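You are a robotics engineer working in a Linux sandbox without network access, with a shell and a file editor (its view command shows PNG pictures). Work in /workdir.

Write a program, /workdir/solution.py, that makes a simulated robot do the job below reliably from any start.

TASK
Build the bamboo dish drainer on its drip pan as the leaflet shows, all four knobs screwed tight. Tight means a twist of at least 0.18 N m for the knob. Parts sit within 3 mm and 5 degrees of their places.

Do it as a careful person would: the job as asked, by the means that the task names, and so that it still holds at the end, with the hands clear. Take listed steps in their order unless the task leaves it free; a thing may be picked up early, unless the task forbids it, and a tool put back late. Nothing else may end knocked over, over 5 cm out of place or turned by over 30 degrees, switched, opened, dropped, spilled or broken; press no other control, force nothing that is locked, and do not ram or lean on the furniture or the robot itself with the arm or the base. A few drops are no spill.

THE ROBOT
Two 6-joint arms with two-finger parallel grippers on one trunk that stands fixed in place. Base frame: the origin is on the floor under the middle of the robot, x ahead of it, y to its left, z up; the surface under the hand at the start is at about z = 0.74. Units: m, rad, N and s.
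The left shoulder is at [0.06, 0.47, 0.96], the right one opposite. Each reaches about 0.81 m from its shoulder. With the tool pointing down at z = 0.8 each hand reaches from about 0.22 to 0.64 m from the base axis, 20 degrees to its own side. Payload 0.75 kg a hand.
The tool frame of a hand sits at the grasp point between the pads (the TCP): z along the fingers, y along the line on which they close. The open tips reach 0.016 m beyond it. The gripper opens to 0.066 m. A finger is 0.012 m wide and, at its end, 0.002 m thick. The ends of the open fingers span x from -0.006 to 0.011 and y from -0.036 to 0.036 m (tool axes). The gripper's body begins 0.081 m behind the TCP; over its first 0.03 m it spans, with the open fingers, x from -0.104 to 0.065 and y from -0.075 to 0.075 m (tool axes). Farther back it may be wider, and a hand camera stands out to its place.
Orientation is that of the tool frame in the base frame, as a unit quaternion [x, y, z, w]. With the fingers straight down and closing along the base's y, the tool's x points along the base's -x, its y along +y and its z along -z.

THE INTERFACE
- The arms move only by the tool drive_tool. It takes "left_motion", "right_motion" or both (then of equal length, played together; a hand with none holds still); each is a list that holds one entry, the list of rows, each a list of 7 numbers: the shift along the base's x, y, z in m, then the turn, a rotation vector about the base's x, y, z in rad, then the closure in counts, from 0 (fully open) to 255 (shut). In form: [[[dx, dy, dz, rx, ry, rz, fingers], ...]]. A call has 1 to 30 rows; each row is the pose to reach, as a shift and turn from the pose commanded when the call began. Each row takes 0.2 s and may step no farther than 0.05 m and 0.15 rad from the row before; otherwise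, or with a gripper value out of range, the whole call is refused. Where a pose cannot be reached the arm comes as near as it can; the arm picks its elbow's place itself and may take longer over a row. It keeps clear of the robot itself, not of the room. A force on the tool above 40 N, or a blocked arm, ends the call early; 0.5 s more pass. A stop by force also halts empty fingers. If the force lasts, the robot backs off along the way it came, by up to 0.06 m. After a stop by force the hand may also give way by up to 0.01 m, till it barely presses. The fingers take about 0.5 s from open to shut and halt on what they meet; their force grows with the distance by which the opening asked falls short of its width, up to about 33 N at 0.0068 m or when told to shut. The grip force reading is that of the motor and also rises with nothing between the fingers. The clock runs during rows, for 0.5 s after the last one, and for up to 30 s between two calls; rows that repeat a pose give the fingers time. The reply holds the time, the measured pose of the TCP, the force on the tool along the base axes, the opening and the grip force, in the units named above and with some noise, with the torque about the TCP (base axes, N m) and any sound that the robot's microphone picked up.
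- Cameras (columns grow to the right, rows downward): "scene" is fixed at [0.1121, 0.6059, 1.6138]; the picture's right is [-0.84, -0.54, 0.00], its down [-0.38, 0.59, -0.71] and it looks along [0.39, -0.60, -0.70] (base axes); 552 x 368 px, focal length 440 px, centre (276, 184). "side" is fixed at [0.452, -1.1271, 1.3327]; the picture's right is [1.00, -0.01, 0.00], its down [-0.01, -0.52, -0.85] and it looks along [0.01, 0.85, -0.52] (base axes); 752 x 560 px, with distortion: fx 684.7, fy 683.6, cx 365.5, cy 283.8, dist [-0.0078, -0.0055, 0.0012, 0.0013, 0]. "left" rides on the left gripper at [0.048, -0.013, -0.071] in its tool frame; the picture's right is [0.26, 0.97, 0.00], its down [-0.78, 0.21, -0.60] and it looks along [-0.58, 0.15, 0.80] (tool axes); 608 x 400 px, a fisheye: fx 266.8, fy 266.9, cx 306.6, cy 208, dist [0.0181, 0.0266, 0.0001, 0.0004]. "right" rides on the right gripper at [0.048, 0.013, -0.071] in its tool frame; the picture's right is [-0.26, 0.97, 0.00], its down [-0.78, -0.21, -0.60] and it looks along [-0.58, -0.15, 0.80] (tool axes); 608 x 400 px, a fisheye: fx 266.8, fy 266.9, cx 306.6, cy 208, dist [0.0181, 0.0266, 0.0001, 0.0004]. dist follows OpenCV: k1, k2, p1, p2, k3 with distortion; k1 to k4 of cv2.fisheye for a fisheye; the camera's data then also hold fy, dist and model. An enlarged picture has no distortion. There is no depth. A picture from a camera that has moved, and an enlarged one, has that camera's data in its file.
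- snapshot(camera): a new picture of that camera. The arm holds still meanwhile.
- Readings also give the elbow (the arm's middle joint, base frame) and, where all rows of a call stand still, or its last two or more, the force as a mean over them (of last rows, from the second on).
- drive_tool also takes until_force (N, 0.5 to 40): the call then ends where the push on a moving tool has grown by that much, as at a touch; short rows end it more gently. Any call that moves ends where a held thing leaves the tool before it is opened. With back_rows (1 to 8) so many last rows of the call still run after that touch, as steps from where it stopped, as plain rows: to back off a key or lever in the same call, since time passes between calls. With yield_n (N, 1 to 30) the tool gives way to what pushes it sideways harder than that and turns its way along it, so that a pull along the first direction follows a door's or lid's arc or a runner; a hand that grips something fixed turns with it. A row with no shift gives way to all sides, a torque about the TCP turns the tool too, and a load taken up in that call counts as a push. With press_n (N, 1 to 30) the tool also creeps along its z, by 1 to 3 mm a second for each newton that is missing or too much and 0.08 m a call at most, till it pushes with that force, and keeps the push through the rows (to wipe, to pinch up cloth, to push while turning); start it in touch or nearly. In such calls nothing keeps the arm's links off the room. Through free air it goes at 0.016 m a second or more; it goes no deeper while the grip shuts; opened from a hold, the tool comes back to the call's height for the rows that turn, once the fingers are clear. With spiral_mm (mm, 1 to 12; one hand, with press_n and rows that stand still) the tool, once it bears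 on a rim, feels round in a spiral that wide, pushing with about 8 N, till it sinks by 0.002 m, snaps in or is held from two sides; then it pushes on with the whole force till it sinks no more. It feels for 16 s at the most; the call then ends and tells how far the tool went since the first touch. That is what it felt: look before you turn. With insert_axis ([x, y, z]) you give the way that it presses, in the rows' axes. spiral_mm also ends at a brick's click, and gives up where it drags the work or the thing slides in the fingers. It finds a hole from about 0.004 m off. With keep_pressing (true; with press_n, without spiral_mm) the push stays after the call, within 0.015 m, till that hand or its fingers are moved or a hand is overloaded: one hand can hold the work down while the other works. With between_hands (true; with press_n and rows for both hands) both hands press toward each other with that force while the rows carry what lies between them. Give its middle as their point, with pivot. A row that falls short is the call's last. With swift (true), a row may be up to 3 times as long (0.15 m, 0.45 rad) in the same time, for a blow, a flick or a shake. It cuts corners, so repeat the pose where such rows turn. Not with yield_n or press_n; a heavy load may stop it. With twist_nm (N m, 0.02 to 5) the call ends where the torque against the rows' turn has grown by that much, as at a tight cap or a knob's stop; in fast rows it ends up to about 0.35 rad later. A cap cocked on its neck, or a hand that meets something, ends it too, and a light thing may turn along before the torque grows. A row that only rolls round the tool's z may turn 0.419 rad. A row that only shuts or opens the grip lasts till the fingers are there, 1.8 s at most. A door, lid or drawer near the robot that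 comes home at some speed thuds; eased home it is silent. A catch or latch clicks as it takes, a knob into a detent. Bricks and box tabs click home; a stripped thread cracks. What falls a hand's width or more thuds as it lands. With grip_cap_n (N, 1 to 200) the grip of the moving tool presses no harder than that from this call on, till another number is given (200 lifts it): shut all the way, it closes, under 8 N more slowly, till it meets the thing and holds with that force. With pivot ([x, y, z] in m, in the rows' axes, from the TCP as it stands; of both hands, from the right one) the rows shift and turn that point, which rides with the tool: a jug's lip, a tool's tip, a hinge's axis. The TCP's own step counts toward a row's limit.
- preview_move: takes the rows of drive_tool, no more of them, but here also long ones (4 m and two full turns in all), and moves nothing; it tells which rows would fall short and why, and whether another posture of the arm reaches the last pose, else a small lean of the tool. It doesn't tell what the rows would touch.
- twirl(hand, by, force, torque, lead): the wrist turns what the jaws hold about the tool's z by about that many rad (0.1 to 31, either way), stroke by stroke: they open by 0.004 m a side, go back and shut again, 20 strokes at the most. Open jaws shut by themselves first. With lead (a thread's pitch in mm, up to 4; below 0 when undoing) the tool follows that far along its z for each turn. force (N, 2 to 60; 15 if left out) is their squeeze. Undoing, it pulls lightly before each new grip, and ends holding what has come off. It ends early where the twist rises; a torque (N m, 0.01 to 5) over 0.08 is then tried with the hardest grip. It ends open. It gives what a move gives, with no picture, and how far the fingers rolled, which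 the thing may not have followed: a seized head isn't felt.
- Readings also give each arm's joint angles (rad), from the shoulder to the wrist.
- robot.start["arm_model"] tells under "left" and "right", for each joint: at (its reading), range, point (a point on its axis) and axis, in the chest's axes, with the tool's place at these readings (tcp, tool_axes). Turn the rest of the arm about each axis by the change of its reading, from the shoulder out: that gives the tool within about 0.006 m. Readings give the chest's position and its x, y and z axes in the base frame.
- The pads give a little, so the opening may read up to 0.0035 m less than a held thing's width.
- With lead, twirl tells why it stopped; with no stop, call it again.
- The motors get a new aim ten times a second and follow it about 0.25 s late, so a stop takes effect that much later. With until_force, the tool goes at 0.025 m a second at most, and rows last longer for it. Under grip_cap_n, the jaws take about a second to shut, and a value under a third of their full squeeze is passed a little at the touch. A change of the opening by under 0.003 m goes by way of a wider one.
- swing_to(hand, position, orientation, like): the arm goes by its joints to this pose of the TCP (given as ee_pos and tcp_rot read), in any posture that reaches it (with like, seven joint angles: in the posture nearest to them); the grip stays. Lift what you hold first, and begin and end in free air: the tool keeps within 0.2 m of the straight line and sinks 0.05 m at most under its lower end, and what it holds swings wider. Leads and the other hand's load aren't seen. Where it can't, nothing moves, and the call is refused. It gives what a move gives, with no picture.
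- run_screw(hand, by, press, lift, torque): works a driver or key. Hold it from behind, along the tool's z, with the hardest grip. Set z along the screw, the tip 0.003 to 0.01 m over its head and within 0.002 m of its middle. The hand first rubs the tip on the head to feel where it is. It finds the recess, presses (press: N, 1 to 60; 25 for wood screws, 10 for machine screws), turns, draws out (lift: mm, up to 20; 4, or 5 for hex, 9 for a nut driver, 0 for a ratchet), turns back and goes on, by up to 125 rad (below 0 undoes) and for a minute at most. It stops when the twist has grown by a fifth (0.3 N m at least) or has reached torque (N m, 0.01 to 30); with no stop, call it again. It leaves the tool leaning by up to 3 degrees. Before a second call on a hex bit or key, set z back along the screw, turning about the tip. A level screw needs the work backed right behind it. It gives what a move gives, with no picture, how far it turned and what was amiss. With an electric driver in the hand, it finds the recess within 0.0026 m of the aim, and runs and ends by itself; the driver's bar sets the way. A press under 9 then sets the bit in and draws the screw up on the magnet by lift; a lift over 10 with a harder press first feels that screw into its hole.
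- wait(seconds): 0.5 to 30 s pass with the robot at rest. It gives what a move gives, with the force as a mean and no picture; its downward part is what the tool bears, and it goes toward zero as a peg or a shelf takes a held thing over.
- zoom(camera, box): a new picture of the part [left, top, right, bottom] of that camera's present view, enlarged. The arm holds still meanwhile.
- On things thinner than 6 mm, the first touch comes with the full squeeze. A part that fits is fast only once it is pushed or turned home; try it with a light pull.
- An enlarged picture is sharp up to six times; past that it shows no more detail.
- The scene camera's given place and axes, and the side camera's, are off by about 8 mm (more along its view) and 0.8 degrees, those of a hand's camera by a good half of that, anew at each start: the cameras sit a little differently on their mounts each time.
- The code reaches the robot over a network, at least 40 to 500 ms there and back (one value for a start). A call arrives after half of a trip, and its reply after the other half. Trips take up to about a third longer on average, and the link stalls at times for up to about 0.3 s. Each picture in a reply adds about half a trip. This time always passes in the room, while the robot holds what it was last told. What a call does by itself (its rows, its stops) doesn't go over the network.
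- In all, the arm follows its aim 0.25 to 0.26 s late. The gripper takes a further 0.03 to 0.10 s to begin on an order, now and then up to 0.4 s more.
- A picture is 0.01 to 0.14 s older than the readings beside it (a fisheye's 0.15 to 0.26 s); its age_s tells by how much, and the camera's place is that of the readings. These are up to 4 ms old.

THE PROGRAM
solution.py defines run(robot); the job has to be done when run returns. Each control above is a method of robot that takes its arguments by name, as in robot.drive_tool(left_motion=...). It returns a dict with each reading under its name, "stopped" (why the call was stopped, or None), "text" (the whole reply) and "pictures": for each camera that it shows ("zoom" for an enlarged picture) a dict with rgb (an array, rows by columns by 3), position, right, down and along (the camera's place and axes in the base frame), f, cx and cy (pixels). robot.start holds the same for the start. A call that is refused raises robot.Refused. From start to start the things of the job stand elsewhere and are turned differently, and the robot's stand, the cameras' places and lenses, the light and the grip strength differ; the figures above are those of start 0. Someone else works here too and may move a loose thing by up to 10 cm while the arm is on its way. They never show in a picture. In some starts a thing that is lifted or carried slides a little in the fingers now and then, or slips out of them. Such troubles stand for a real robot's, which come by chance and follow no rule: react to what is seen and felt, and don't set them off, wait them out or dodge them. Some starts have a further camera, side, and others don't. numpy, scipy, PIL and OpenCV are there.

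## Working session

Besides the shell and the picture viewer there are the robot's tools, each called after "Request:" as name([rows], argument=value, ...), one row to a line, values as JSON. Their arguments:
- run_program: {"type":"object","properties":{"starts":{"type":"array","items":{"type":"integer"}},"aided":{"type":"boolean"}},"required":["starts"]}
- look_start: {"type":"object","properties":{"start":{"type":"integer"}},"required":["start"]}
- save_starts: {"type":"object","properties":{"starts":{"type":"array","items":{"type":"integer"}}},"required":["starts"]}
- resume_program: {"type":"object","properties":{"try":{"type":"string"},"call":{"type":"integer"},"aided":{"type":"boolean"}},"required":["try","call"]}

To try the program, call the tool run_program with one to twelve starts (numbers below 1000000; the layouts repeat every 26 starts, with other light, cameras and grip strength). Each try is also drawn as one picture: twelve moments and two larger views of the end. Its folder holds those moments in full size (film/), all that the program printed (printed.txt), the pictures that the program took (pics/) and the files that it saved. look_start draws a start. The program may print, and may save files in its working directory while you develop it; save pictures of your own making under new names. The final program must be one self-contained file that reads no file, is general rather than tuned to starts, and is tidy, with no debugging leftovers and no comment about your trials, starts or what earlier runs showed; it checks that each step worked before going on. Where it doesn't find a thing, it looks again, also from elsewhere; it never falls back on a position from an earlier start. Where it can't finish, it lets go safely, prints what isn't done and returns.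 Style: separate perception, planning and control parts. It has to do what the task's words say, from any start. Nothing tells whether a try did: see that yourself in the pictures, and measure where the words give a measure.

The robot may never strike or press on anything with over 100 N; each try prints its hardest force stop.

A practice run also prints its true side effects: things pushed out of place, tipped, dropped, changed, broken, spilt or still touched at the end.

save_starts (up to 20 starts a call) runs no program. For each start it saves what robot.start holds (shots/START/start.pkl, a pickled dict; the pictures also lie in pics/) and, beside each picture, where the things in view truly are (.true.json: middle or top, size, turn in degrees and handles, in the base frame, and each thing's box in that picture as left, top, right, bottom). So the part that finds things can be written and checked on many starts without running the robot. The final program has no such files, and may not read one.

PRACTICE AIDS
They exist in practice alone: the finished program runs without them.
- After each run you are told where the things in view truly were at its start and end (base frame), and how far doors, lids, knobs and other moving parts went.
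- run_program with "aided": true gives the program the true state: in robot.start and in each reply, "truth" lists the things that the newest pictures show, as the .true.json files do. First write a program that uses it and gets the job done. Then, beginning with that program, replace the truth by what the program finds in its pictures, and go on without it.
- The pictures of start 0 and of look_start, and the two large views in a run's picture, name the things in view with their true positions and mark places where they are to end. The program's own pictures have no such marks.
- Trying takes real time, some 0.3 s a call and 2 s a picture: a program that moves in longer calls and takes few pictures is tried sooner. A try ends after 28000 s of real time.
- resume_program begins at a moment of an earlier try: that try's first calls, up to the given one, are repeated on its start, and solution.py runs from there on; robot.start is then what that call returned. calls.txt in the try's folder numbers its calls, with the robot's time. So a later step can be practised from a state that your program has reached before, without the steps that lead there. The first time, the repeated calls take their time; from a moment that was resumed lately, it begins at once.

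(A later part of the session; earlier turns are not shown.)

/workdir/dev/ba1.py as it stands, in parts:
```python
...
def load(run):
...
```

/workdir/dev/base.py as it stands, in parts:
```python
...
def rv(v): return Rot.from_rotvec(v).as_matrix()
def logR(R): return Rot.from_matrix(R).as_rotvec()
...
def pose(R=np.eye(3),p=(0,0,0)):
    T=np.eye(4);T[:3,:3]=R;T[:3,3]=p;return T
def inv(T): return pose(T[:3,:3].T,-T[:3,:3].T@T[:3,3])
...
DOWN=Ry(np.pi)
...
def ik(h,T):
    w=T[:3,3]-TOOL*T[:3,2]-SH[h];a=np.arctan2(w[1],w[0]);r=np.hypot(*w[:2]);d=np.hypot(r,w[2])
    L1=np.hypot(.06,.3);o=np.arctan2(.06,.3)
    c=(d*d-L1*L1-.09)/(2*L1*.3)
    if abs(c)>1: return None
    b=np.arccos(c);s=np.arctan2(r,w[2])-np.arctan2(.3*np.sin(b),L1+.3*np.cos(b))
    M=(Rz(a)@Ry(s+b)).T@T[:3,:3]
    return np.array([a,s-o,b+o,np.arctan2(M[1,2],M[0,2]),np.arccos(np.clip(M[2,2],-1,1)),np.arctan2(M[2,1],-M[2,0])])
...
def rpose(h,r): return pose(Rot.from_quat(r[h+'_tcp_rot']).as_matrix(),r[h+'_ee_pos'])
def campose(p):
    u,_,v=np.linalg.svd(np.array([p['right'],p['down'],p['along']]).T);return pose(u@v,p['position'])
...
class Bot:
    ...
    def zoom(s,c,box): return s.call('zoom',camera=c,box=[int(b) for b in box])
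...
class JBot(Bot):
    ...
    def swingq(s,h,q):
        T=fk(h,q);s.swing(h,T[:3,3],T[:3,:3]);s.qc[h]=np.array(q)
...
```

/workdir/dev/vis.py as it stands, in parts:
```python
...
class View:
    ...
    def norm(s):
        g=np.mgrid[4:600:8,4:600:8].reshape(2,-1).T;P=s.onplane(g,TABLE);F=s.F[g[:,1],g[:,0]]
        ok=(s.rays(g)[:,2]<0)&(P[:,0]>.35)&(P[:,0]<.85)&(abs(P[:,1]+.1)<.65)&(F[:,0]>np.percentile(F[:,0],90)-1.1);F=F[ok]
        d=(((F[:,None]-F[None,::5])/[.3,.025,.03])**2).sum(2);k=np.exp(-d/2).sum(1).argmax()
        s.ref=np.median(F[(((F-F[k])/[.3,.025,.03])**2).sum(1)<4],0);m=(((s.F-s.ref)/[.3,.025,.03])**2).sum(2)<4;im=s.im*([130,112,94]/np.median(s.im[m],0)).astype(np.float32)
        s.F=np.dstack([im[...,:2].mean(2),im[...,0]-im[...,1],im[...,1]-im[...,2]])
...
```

View /workdir/pics/m1.png

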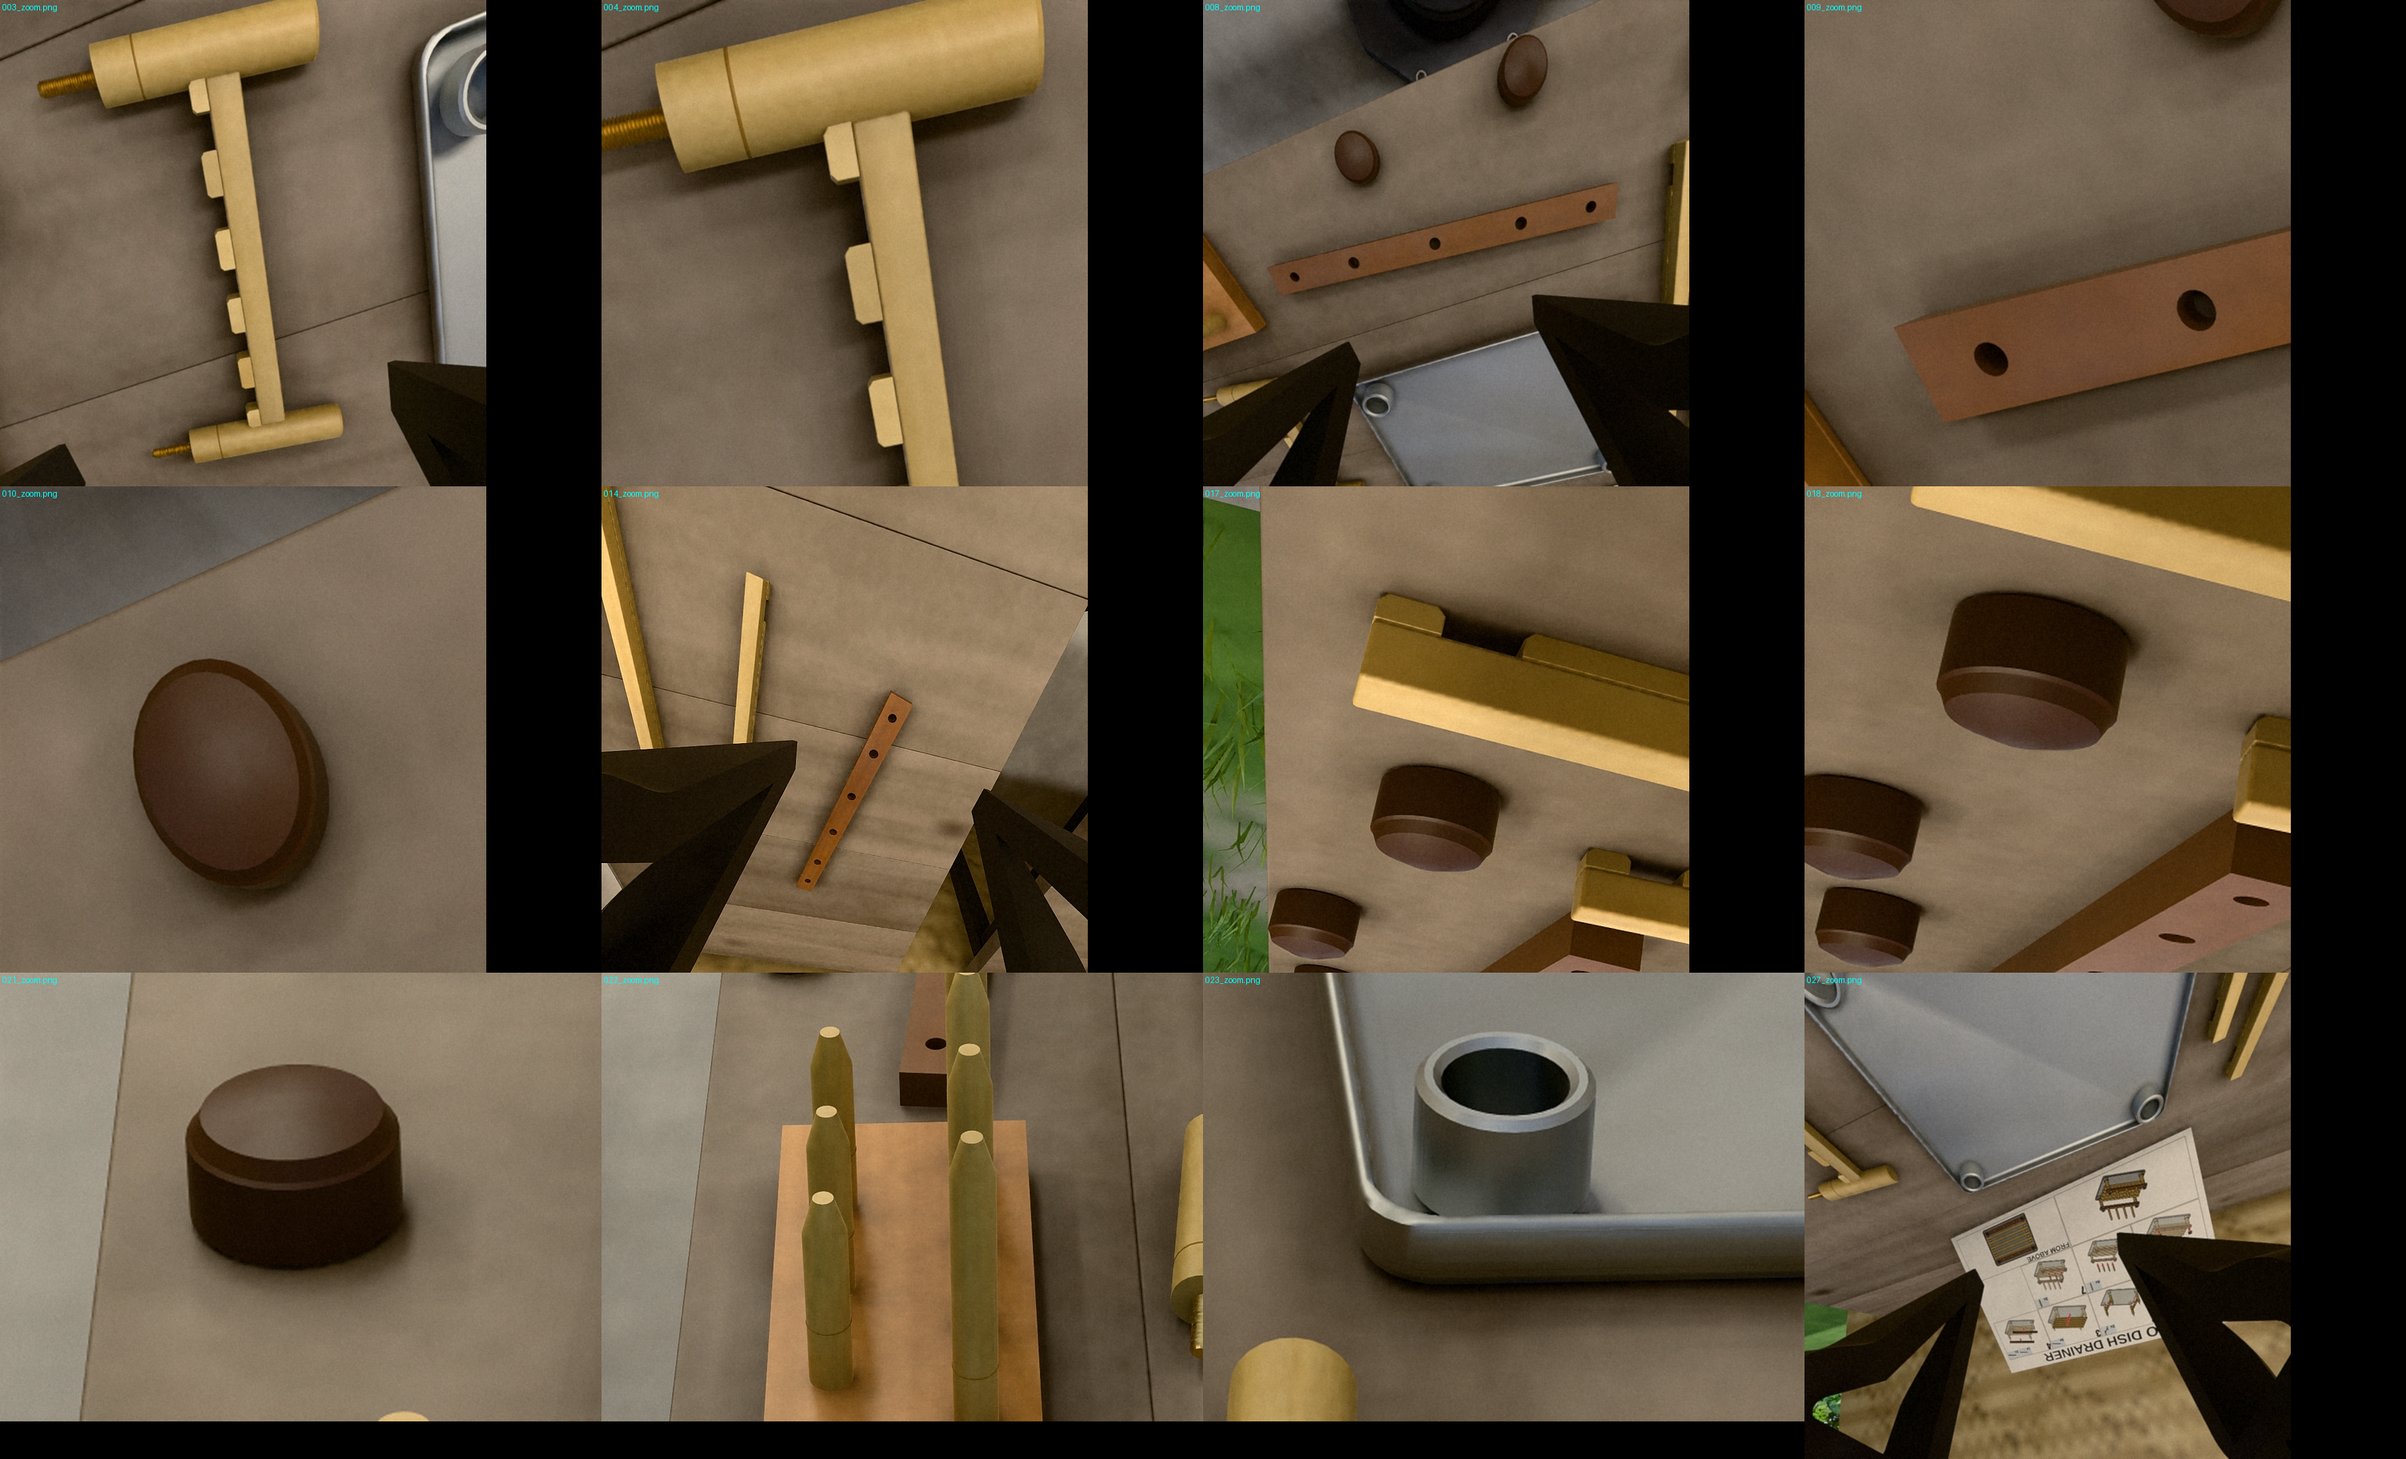

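```bash
cd /workdir; python3 - <<'E'
import pickle,numpy as np
np.set_printoptions(precision=1,suppress=True,linewidth=190)
o=pickle.load(open('runs/009_start0/out.pkl','rb'))
for k,sl in (('zero',slice(0,12,2)),('slow',slice(0,12)),('down',slice(0,30,3)),('press',slice(8,36,2))):
    a=np.array(o[k]);print(k);print(a[sl,:16])
E
python3 -c "
import pickle
l=pickle.load(open('/workdir/runs/006_start0/log.pkl','rb'))
print([r['text'] for n,k,r in l if n=='drive_tool'][1])
print(pickle.load(open('/workdir/dev/dims.pkl','rb')))
"; cat runs/007_start0/pics/003_zoom.json; df -h /workdir
```

```text
zero
[[ 4.9 -1.4  0.3 -3.7  6.   8.   4.  -1.6  6.4  3.   2.4  0.3 -6.6 -0.5  0.5  1.9]
 [ 7.9 -1.7  0.5 -4.1  6.   8.   4.  -1.5  5.9  5.3  2.4 -1.5 -6.5 -1.2  0.3  0.1]
 [10.8 -2.   0.6 -4.6  8.  10.   4.  -2.   7.2  5.1  3.5  0.1 -7.4 -2.1  0.7  0.5]
 [13.7 -2.2  0.7 -4.9  8.  10.   4.  -2.   6.9  6.6  3.5 -1.1 -7.4 -2.   0.2  1.9]
 [16.6 -2.2  0.6 -5.   8.  12.   4.  -1.8  8.3  4.8  2.6  1.2 -6.9 -0.7  0.6  0.6]
 [19.4 -2.3  0.6 -5.3  8.  12.   4.  -1.9  8.4  5.7  2.6  0.2 -7.  -0.6  0.2  0.1]]
slow
[[21.9 -2.6  0.8 -5.4  8.  14.   4.  -1.4  8.6  5.8  1.8  1.7 -6.1 -0.7  0.5  0.2]
 [23.  -2.6  1.8 -5.4  8.  14.   6.   0.6  7.3  7.8  1.8  1.  -6.1 -2.4 -0.1  0.3]
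 [24.  -2.9  1.6 -5.6  8.  14.   6.  -0.1  7.   9.   1.7  0.  -6.7 -2.2  1.4  1.1]
 [25.1 -3.3  1.8 -5.7  8.  14.   6.  -0.   5.7 11.4  1.7 -1.1 -6.7 -3.   1.8  1. ]
 [26.1 -3.5  2.3 -6.1  8.  14.   6.   0.8  5.1 13.9  1.7 -2.9 -5.8 -3.3  1.  -0.6]
 [27.3 -3.8  2.5 -6.7 10.  16.   4.   0.5  6.4 14.   2.7 -1.7 -4.6 -4.1  1.9 -0.3]
 [28.3 -3.7  3.3 -6.7  8.  16.   2.   3.   5.1 16.   0.8 -3.3  0.7 -4.5  2.5 -0.5]
 [29.4 -4.1  3.2 -7.1  8.  18.  -0.   2.8  5.8 16.4 -0.1 -2.5  2.8 -5.2  2.4 -0.5]
 [30.4 -3.9  3.7 -6.8  8.  16.   0.   3.6  4.1 18.   0.7 -4.2  3.3 -5.6  2.2 -0.3]
 [31.4 -4.3  3.3 -6.6  8.  16.   0.   2.4  3.2 18.7  0.7 -4.   2.2 -5.4  2.3 -0.7]
 [32.5 -3.9  3.2 -6.3  8.  14.   0.   2.2  2.9 18.   1.5 -4.9  1.6 -5.2  3.2  0.1]
 [33.5 -3.3  3.4 -6.6  8.  14.   0.   3.1  4.7 16.2  1.5 -4.9  2.6 -5.8  1.7 -1.1]]
down
[[53.4 -2.5  2.8 -6.5  8.  14.   2.   2.6  7.2 11.5  0.8 -2.6  0.3 -4.6  2.9 -0.4]
 [56.6 -0.5  1.4 -1.8  4.   8.   2.   2.2  4.5 -1.  -0.1  5.4  0.3  0.9  0.4  1.6]
 [59.7 -0.4  0.8 -2.2  4.   8.   2.   1.2  6.3 -2.5 -0.1  5.2 -0.8  0.7 -1.5  2. ]
 [63.  -0.4  0.9 -2.9  2.   8.   2.   2.2  6.7 -0.7 -2.1  2.   1.   0.7 -1.5  2.9]
 [66.1 -0.7  1.  -2.2  2.   8.   0.   2.   4.9 -0.2 -2.1  3.3  3.   1.6 -0.1  3.2]
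 [69.2 -0.6  0.9 -1.4  4.   8.   0.   1.2  4.7 -2.8 -0.1  7.1  1.2  1.1  0.6  2.1]
 [72.4 -0.6  0.6 -1.9  2.   8.   0.   1.4  5.4 -2.3 -2.1  4.9  2.4  2.3 -1.3  2.5]
 [75.6 -1.1  0.9 -2.6  2.   8.   0.   1.5  5.1  1.1 -2.2  1.9  2.6  1.6 -1.7  2.1]
 [78.7 -1.7  1.  -1.6  2.   8.  -0.   1.1  1.8  3.1 -2.2  3.2  2.2  1.7 -1.5  3. ]
 [81.8 -1.8  1.3 -2.3  6.  12.   0.   0.8  5.6 -1.  -0.1  8.8  0.9 -0.2 -0.8  1.5]]
press
[[ 134.3   -2.9    0.8   -2.4    4.     8.     2.    -1.3    2.2    6.1   -0.1    0.7   -3.2    1.8   -1.1    2.2]
 [ 136.4   -2.9    0.8   -2.2    4.     8.     0.    -1.3    1.9    5.8   -0.1    1.2   -1.2    0.8   -0.7    2.4]
 [ 138.5   -2.7    0.8    4.7    2.     8.     0.    -0.3  -13.2    6.2   -2.5   15.     1.3   -5.1    3.3   15.1]
 [ 140.6   -2.4    0.5   12.1    2.     6.     0.    -1.   -29.7    7.    -1.3   28.9   -0.1  -15.     6.5   32.4]
 [ 143.    -1.1    0.9   21.1   -2.     2.    -2.     1.8  -50.3    9.4   -3.6   41.9    6.2   -1.8    1.3    5.8]
 [ 145.1   -0.9    0.5   28.6   -2.     2.    -4.     1.2  -66.9   10.    -3.6   57.7    7.6  -11.6    5.9   21.6]
 [ 147.1   -0.8    0.1   36.3   -4.     0.    -4.     0.9  -85.7   14.6   -4.8   69.3    8.1  -16.7    9.4   32.2]
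 [ 149.3   -1.1    0.5   44.9   -2.     2.    -6.     1.  -105.9   18.    -3.6   88.8    9.4   -3.8    1.4    8.3]
 [ 151.4   -0.9    0.2   52.4   -4.     2.    -6.     1.4 -123.9   22.    -6.   101.9   11.4  -11.1    4.8   21.5]
 [ 153.5   -0.8    0.3   56.2   -6.     0.    -6.     2.1 -134.5   27.    -7.2  104.8   12.9  -13.9    6.5   29.3]
 [ 155.6   -0.9    0.5   48.4   -4.     2.    -6.     2.  -114.5   20.3   -6.    94.2   12.    -9.1    4.9   19.1]
 [ 157.7   -1.     0.5   40.9   -4.     2.    -6.     1.9  -96.6   16.5   -6.    80.1   11.9   -1.3    2.4    8.2]
 [ 159.9   -2.9    1.9   33.3    2.    10.    -4.     2.   -79.3   14.8   -3.6   74.4    8.4    2.5   -1.2   -3.1]
 [ 162.    -4.2    2.6   30.7    6.    18.    -6.     2.1  -71.6   10.4   -3.6   80.    10.4    1.9   -0.5   -3.5]]
time: 4.7
left_ee_pos: [0.3482, 0.0525, 0.973]
left_tcp_rot: [0.003, 1.0, 0.007, -0.005]
left_force: [1.1, -0.4, 0.4]
left_torque: [0.11, 0.04, -0.01]
left_finger_gap: 0.066
left_grasp_force: 0.1
left_joint angles: [0.967, 0.565, 0.0, 1.035, 0.0, 1.559, 0.96]
left_elbow: [0.18, 0.2961, 1.181]
right_ee_pos: [0.5701, -0.256, 0.8061]
right_tcp_rot: [0.002, 1.0, 0.003, -0.001]
right_force: [3.4, 0.9, 0.4]
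right_torque: [-0.09, 0.13, 0.05]
right_finger_gap: 0.066
right_grasp_force: 0.1
right_joint angles: [0.396, 0.883, 0.0, 1.023, 0.005, 1.236, 0.396]
right_elbow: [0.3088, -0.3661, 1.1042]
right joints allow a turn about the tool's z of: [2.618, -3.316]
chest position: [0.0001, -0.0001, 0.9602]
chest axes: [[1.0, 0.0, 0.0], [0.0, 1.0, 0.0], [0.0, 0.0, 1.0]]
{'span': 0.085, 'post': np.float64(0.08733924925014465), 'stud': np.float64(0.0022134946108436564), 'bar0': np.float64(0.03155205432738825), 'bar1': np.float64(0.045102359118262214), 'tooth': np.float64(0.05225945716453193), 'bary': np.float64(0.005833336974698685), 'pitch': np.float64(0.03000411471036285), 'notch': np.float64(0.006698711633481159), 'sock': 0.115, 'rim': np.float64(0.012650239679519355), 'panr': np.float64(0.013060330424586195), 'panin': 0.011, 'pantop': np.float64(0.0008671433628075011), 'hole': np.float64(0.1151343538801163), 'holer': np.float64(0.0033507773559930234), 'pegr': np.float64(0.0039605780309541925), 'p3': np.float64(0.06497702453900958), 'p4': np.float64(0.05216193408169338), 'knobr': np.float64(0.014), 'knobh': np.float64(0.016), 'knobt': np.float64(0.019), 'knobq': np.float64(0.012), 'bx': np.float64(0.08486761044933712), 'by': np.float64(0.03992589595142648), 'bz': np.float64(0.020138154755080254), 'tip': np.float64(0.0028664425862177886), 'cone': np.float64(0.01215871044151973), 'postr': np.float64(0.009862308601874814), 'slatw': np.float64(0.005814842531393098), 'railw': np.float64(0.010837450109255823), 'pr': np.float64(0.006402884985588752), 'sl': 0.133, 'rl': 0.133}
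{"position": [0.561, -0.3722, 1.0126], "right": [0.2577, 0.9662, -0.0095], "down": [0.784, -0.2034, 0.5866], "along": [0.5648, -0.1586, -0.8099], "f": 625.2, "cx": 295.8, "cy": 640.7, "age_s": 0.21}Filesystem      Size  Used Avail Use% Mounted on
/dev/vda        252G  2.0G   80G   3% /
```

```bash
cd /workdir; python3 - <<'E'
import pickle,numpy as np,sys
sys.path.insert(0,'dev')
from base import *
np.set_printoptions(precision=5)
for h in ('right','left'):
    M=[]
    for i in range(26):
        s=pickle.load(open(f'shots/{i}/start.pkl','rb'));m=inv(rpose(h,s))@campose(s['pictures'][h]);M.append(np.r_[m[:3,3],logR(m[:3,:3])])
    print(np.mean(M,0),np.std(M,0))
E
cat > solution.py <<'E'
import sys; sys.path.insert(0,'/workdir/dev')
from base import *
SURVEY=[((.42,.30,.36),(.55,.22),0),((.42,.18,.33),(.54,.08),.7),((.30,.12,.36),(.38,.02),1.4),((.48,.22,.28),(.57,.14),2.2),
        ((.55,.42,.36),(.62,.40),2.6),((.45,.62,.33),(.55,.62),1.0),((.30,.60,.27),(.42,.42),-1.2),((.36,.34,.27),(.40,.28),-2.2)]
def run(robot):
    b=JBot(robot);out=[];t=time.time();print(t%1000)
    for h,s in(('left',1),('right',-1)): b.swingq(h,ik(h,pose(DOWN,[.33,s*.5,1.0])))
    for h,s in(('right',-1),('left',1)):
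        M=inv(rpose(h,robot.start))@campose(robot.start['pictures'][h])
        for e,p,roll in SURVEY:
            E=np.array([e[0],s*e[1],.74+e[2]]);d=np.array([p[0],s*p[1],.74])-E;d/=np.linalg.norm(d)
            R0=Rot.align_vectors([d],[[0,-np.sin(.2),np.cos(.2)]])[0].as_matrix()
            Q=[ik(h,pose(rv(d*a)@R0,E)@inv(M)) for a in np.arange(0,6.28,.1)]
            q=min([q for q in Q if q is not None and .3<q[4]<2.15 and q[2]>.5],key=lambda q:abs(q[5]+s*roll))
            b.swingq(h,q);out.append((h,q,b.q(h),dict(b.last)));b.zoom(h,[110,10,500,390]);b.log.clear()
        b.swingq(h,ik(h,pose(DOWN,[.33,s*.5,1.0])))
    pickle.dump((out,robot.start['truth']),open('out.pkl','wb'));print(time.time()-t)
E
```

```text
[ 0.04802  0.01276 -0.07076 -0.44793 -0.58253  1.75964] [0.00026 0.00025 0.00015 0.00099 0.00124 0.00097]
[ 0.04788 -0.01267 -0.0715  -0.54384 -0.41832  1.26386] [0.00076 0.00072 0.00021 0.00129 0.00149 0.00097]
```

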